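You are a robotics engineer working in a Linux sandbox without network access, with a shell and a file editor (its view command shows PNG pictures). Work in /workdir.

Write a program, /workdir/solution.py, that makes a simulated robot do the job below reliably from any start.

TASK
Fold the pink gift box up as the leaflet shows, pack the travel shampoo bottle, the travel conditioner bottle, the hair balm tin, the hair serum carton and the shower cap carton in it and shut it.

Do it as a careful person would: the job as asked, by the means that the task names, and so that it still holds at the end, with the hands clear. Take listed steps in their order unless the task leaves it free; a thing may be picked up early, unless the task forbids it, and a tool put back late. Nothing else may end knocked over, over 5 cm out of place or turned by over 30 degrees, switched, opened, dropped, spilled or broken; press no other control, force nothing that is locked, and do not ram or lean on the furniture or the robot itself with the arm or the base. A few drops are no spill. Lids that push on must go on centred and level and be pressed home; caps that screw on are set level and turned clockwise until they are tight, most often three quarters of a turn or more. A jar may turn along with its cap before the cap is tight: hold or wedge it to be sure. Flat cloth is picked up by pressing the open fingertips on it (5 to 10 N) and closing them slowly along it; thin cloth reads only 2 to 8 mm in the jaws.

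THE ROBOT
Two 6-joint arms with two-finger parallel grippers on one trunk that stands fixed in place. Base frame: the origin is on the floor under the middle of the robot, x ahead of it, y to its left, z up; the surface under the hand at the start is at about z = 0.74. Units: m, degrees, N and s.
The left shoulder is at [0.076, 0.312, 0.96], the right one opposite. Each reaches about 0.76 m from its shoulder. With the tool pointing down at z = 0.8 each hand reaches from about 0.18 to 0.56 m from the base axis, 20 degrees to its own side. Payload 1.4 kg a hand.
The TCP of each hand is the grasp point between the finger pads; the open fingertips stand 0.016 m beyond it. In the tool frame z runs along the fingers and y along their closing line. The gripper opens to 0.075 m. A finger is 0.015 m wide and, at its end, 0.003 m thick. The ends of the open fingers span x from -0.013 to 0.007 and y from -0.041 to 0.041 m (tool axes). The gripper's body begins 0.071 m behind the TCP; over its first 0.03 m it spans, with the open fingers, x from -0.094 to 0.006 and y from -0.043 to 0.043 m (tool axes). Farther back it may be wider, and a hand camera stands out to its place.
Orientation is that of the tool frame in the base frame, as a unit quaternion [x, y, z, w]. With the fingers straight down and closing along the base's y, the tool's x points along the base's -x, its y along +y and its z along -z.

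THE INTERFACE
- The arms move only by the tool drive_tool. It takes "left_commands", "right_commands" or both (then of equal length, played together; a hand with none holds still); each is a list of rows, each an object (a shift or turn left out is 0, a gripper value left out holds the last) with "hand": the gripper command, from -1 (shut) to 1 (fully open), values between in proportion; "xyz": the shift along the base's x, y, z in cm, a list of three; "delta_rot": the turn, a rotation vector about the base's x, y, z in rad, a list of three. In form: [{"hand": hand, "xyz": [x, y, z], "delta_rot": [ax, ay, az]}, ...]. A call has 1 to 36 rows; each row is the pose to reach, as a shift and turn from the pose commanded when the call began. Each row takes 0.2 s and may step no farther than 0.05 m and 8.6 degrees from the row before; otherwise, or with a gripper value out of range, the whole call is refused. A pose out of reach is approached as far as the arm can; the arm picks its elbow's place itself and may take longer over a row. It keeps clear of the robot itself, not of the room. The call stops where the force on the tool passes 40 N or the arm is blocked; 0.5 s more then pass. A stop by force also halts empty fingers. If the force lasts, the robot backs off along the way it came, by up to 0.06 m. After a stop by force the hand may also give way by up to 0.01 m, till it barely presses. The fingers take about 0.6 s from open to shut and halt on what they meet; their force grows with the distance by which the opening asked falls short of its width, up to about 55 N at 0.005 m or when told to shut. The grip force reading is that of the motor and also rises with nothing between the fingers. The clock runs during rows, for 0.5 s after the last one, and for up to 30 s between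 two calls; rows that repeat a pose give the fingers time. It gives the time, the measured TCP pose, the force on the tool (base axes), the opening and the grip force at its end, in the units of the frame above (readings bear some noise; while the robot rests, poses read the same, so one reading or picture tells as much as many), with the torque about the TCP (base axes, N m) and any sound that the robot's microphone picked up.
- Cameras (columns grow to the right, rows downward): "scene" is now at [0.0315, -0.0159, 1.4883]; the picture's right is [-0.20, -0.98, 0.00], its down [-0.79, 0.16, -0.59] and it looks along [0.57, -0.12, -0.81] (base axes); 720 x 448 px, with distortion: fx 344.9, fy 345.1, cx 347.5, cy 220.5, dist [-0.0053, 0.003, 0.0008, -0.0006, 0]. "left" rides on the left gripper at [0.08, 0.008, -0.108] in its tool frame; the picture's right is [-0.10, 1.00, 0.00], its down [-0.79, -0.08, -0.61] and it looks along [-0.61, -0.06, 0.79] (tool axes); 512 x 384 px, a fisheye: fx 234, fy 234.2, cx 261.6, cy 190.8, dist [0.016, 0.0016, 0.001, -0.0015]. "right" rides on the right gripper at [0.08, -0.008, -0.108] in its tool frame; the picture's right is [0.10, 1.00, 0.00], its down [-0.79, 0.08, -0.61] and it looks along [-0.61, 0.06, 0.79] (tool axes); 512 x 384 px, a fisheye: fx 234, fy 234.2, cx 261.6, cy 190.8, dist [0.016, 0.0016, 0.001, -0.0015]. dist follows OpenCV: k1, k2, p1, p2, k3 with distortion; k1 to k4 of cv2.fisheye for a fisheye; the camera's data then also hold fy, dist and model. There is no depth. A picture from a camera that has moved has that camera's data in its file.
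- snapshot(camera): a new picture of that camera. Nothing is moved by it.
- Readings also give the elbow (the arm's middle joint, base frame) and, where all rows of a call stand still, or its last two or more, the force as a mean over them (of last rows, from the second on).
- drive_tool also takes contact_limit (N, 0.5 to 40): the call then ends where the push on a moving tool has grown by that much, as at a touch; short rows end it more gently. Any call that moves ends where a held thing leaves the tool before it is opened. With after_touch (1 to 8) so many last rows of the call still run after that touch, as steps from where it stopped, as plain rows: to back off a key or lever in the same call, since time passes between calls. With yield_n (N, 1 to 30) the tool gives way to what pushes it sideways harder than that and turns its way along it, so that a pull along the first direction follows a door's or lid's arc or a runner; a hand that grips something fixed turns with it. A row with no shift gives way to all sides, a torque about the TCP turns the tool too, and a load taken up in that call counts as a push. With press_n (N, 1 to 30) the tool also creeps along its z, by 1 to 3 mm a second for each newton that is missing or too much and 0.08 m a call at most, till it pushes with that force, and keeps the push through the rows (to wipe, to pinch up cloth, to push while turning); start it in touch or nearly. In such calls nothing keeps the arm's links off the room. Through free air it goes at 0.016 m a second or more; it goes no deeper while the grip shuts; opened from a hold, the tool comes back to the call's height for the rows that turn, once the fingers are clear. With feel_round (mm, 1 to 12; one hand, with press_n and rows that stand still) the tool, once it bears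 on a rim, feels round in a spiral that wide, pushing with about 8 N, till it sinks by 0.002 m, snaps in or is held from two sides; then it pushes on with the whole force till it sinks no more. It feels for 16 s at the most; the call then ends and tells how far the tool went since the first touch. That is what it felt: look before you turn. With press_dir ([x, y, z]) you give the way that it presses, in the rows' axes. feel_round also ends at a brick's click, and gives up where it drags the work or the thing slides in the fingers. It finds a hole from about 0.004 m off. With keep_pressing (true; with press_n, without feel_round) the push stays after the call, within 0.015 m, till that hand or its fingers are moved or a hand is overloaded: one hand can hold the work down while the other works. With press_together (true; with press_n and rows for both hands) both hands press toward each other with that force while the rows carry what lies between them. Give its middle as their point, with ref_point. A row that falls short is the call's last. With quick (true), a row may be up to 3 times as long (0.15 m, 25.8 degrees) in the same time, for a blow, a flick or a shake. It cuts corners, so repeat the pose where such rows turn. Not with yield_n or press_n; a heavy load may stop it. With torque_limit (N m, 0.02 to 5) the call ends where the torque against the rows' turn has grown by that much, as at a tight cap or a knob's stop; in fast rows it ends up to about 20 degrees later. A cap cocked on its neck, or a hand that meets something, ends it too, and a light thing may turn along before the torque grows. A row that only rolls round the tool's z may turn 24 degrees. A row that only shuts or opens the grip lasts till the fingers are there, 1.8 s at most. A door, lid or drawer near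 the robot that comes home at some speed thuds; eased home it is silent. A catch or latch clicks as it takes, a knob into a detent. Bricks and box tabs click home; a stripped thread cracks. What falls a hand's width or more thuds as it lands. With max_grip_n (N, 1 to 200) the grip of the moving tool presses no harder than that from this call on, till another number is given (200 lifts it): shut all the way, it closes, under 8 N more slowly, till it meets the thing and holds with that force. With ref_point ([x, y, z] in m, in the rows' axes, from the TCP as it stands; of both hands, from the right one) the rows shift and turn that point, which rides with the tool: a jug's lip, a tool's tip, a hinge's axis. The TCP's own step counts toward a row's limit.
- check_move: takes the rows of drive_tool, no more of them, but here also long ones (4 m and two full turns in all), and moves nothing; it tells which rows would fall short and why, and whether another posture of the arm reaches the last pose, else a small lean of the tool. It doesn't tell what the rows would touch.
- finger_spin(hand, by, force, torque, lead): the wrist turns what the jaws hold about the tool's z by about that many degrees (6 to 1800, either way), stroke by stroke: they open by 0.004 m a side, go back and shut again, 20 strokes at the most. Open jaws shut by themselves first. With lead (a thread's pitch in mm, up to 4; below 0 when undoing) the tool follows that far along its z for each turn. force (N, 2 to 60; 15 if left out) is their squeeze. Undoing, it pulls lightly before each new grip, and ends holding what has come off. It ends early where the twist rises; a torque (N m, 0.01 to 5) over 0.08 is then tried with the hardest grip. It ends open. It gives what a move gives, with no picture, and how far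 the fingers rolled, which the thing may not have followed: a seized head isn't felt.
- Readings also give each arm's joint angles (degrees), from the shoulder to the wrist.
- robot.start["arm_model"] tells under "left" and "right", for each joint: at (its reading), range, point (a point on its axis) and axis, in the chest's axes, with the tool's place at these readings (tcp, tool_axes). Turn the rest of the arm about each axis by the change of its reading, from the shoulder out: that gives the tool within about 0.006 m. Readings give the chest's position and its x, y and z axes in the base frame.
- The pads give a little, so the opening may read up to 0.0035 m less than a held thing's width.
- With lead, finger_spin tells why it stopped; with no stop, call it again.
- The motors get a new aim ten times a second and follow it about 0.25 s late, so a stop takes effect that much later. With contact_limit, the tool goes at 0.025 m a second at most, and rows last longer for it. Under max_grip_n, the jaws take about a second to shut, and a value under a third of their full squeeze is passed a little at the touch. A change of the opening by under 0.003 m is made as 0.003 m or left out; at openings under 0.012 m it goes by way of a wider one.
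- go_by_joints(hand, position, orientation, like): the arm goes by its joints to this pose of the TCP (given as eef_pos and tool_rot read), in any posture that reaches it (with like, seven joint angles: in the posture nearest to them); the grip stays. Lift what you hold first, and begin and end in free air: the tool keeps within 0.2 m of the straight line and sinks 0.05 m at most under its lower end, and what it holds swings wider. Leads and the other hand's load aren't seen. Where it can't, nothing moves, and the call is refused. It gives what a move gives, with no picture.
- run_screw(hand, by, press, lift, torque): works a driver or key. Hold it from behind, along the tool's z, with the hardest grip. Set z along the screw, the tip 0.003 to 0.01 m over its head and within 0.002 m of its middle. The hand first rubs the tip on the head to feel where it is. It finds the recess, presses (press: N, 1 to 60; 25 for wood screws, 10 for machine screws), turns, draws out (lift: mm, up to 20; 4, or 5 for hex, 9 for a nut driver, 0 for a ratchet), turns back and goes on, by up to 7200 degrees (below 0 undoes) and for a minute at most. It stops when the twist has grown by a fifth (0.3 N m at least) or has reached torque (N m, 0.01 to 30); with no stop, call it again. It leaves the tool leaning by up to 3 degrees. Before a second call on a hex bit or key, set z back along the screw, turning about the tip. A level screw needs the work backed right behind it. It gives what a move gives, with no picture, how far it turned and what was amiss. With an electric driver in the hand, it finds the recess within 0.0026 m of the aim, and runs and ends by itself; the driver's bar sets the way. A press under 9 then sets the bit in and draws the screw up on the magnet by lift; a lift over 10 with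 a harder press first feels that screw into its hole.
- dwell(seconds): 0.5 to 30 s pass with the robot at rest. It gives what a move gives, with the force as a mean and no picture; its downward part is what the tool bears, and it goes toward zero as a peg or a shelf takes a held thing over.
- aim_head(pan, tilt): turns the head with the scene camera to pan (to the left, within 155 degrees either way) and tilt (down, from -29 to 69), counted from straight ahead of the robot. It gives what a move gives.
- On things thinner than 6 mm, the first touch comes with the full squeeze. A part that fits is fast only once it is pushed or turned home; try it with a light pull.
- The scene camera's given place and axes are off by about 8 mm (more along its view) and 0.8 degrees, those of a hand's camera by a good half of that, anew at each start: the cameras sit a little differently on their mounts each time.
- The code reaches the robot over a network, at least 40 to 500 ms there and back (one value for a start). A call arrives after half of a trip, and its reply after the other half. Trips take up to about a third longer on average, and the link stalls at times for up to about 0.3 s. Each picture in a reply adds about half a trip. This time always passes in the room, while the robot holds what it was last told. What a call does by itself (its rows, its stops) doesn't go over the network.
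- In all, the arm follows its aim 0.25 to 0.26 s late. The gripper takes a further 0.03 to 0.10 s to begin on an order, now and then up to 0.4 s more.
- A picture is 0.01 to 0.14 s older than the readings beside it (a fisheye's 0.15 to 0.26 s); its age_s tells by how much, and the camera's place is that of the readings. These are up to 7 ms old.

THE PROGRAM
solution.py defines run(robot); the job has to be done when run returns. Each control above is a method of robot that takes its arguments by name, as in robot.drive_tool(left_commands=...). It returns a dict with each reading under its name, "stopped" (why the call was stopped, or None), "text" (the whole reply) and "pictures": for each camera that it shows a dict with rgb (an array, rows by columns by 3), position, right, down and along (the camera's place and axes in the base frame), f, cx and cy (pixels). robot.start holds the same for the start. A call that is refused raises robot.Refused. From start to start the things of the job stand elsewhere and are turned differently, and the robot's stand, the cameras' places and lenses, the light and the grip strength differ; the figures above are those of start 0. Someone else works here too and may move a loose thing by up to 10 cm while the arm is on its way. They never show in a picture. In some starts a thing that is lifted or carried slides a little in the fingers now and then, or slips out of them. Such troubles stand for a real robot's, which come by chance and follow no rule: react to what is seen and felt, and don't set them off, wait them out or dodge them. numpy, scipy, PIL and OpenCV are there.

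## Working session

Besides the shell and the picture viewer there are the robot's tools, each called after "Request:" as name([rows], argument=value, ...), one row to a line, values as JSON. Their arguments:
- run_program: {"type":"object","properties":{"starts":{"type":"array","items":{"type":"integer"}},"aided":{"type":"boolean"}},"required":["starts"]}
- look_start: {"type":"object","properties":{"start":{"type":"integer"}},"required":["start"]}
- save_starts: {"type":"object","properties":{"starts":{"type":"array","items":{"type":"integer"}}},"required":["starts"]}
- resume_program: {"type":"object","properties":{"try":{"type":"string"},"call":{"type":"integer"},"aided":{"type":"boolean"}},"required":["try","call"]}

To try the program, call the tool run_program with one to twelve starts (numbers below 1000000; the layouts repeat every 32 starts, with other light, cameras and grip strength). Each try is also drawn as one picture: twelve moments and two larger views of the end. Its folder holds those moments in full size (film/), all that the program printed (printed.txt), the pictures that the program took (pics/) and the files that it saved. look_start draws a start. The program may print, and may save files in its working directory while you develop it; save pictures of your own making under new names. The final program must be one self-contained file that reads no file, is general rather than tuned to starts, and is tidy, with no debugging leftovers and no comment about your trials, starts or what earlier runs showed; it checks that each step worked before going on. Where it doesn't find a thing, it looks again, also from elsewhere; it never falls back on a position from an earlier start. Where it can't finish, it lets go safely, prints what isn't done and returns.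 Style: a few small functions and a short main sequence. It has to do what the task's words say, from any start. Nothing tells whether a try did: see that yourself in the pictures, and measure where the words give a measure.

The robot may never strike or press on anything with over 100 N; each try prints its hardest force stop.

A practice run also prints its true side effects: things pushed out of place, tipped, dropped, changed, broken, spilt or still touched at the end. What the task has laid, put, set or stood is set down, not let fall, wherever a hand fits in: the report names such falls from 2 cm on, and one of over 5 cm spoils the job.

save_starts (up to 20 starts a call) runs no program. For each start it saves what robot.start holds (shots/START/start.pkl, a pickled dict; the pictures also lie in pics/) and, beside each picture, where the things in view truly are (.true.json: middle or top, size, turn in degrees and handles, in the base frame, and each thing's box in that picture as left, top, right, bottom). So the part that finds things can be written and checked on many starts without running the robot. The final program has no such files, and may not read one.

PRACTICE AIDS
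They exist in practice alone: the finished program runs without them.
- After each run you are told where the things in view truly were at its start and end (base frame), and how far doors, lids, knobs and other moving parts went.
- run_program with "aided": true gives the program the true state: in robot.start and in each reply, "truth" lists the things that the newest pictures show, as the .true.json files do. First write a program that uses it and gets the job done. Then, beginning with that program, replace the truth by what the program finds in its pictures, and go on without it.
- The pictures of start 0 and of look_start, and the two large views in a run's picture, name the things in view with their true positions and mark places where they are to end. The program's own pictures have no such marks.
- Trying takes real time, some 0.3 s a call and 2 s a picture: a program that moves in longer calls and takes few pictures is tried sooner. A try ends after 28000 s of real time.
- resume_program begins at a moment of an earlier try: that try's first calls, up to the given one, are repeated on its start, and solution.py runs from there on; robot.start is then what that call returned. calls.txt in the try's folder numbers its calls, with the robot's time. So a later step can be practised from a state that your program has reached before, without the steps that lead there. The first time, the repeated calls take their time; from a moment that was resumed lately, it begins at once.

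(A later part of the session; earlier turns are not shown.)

View /workdir/tmp/a.png

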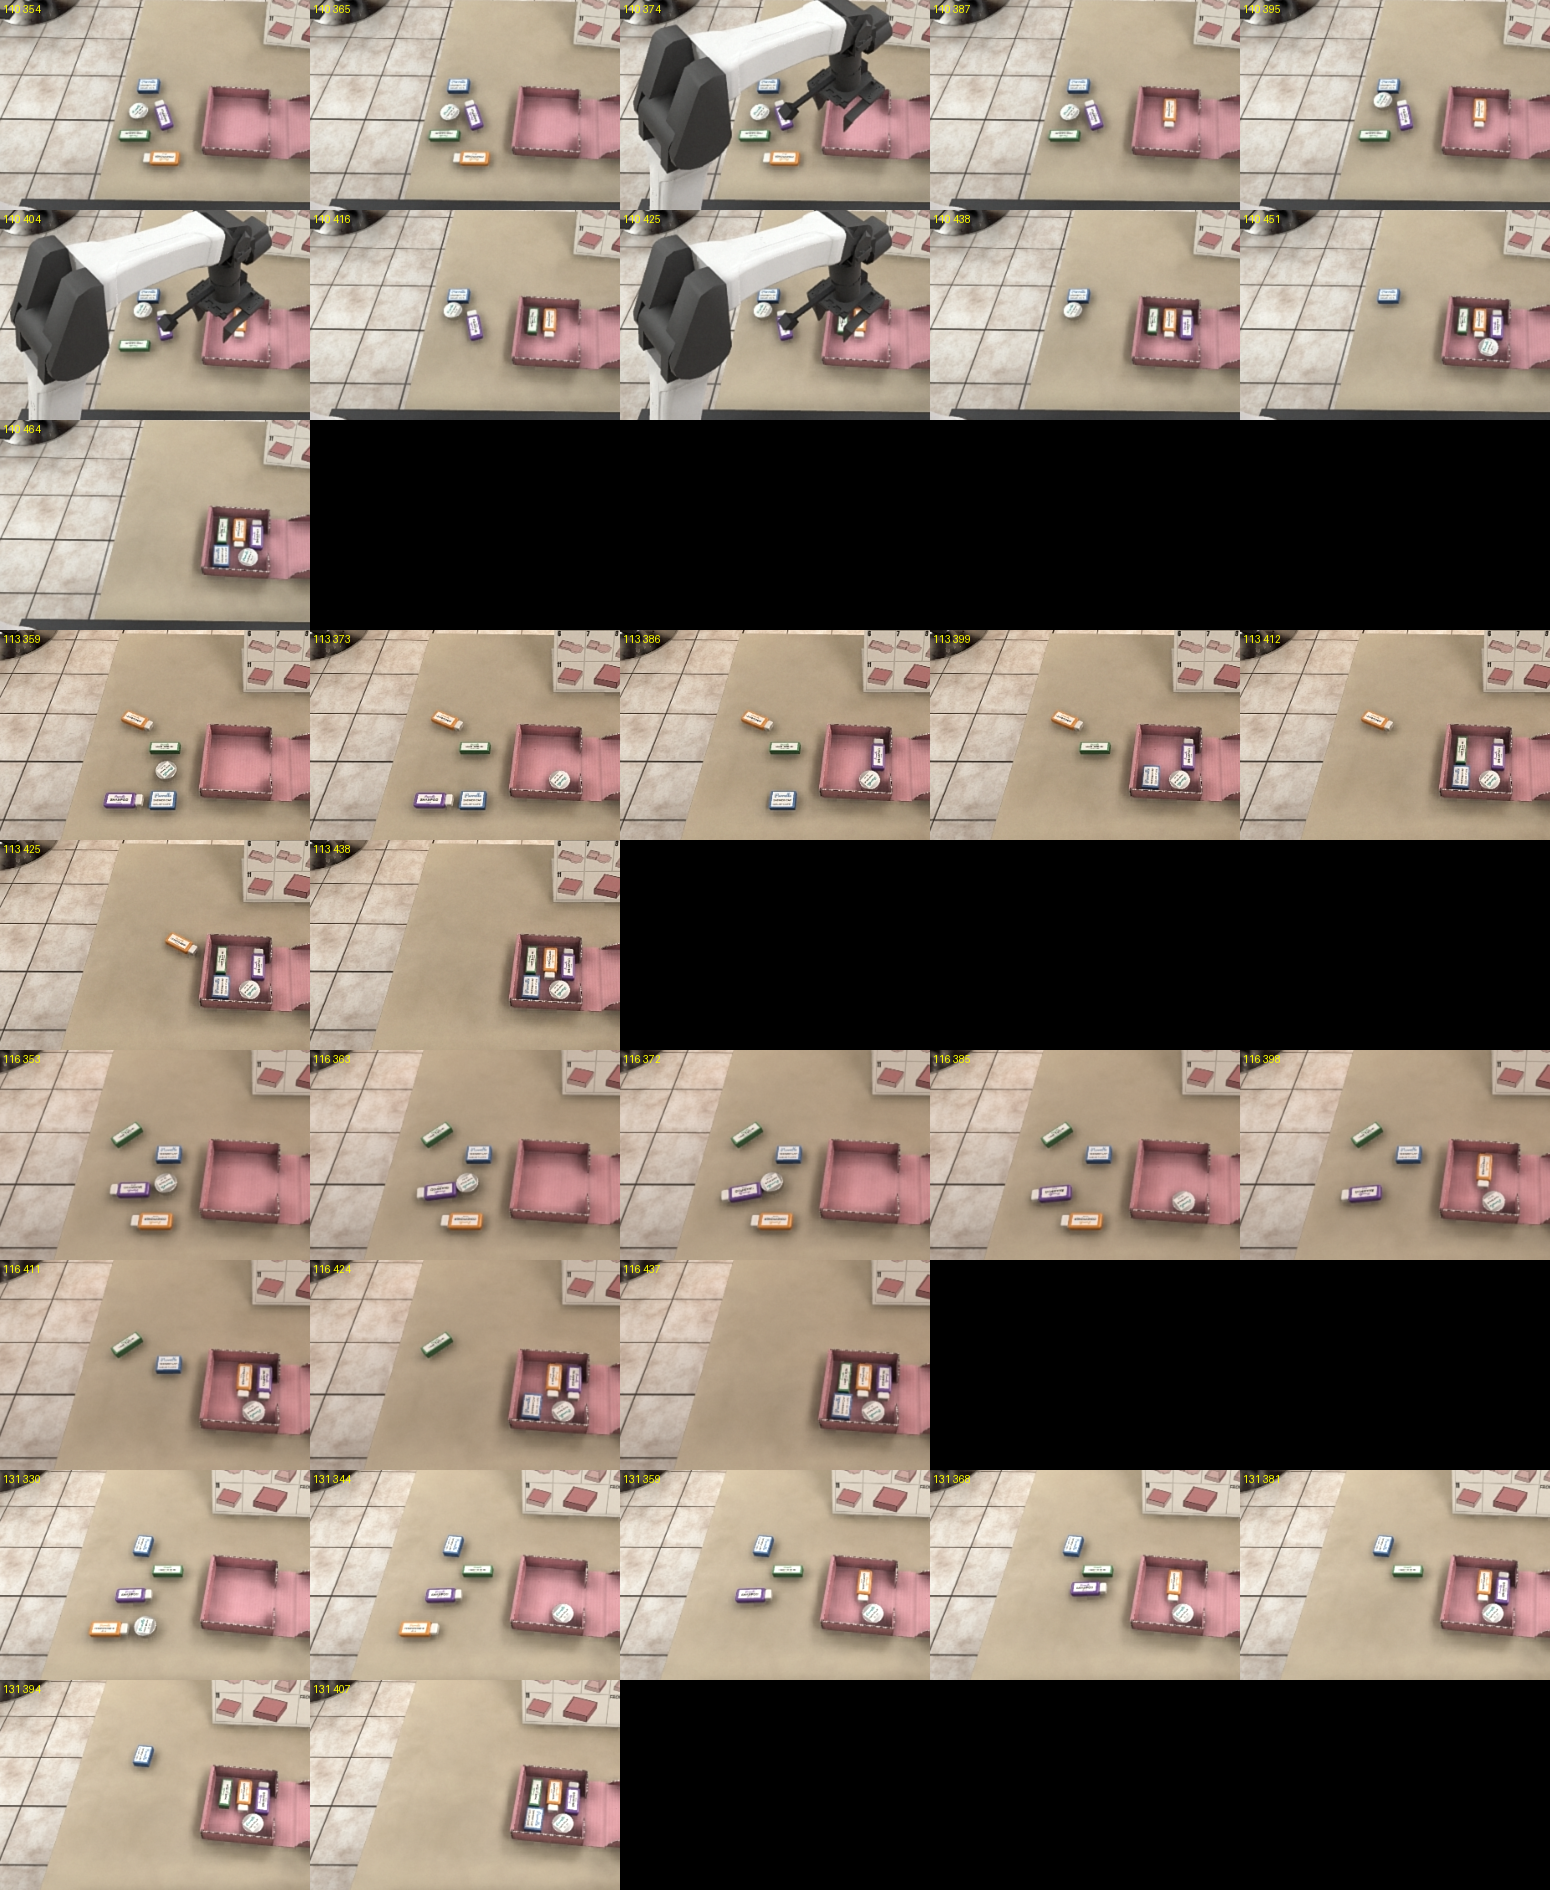

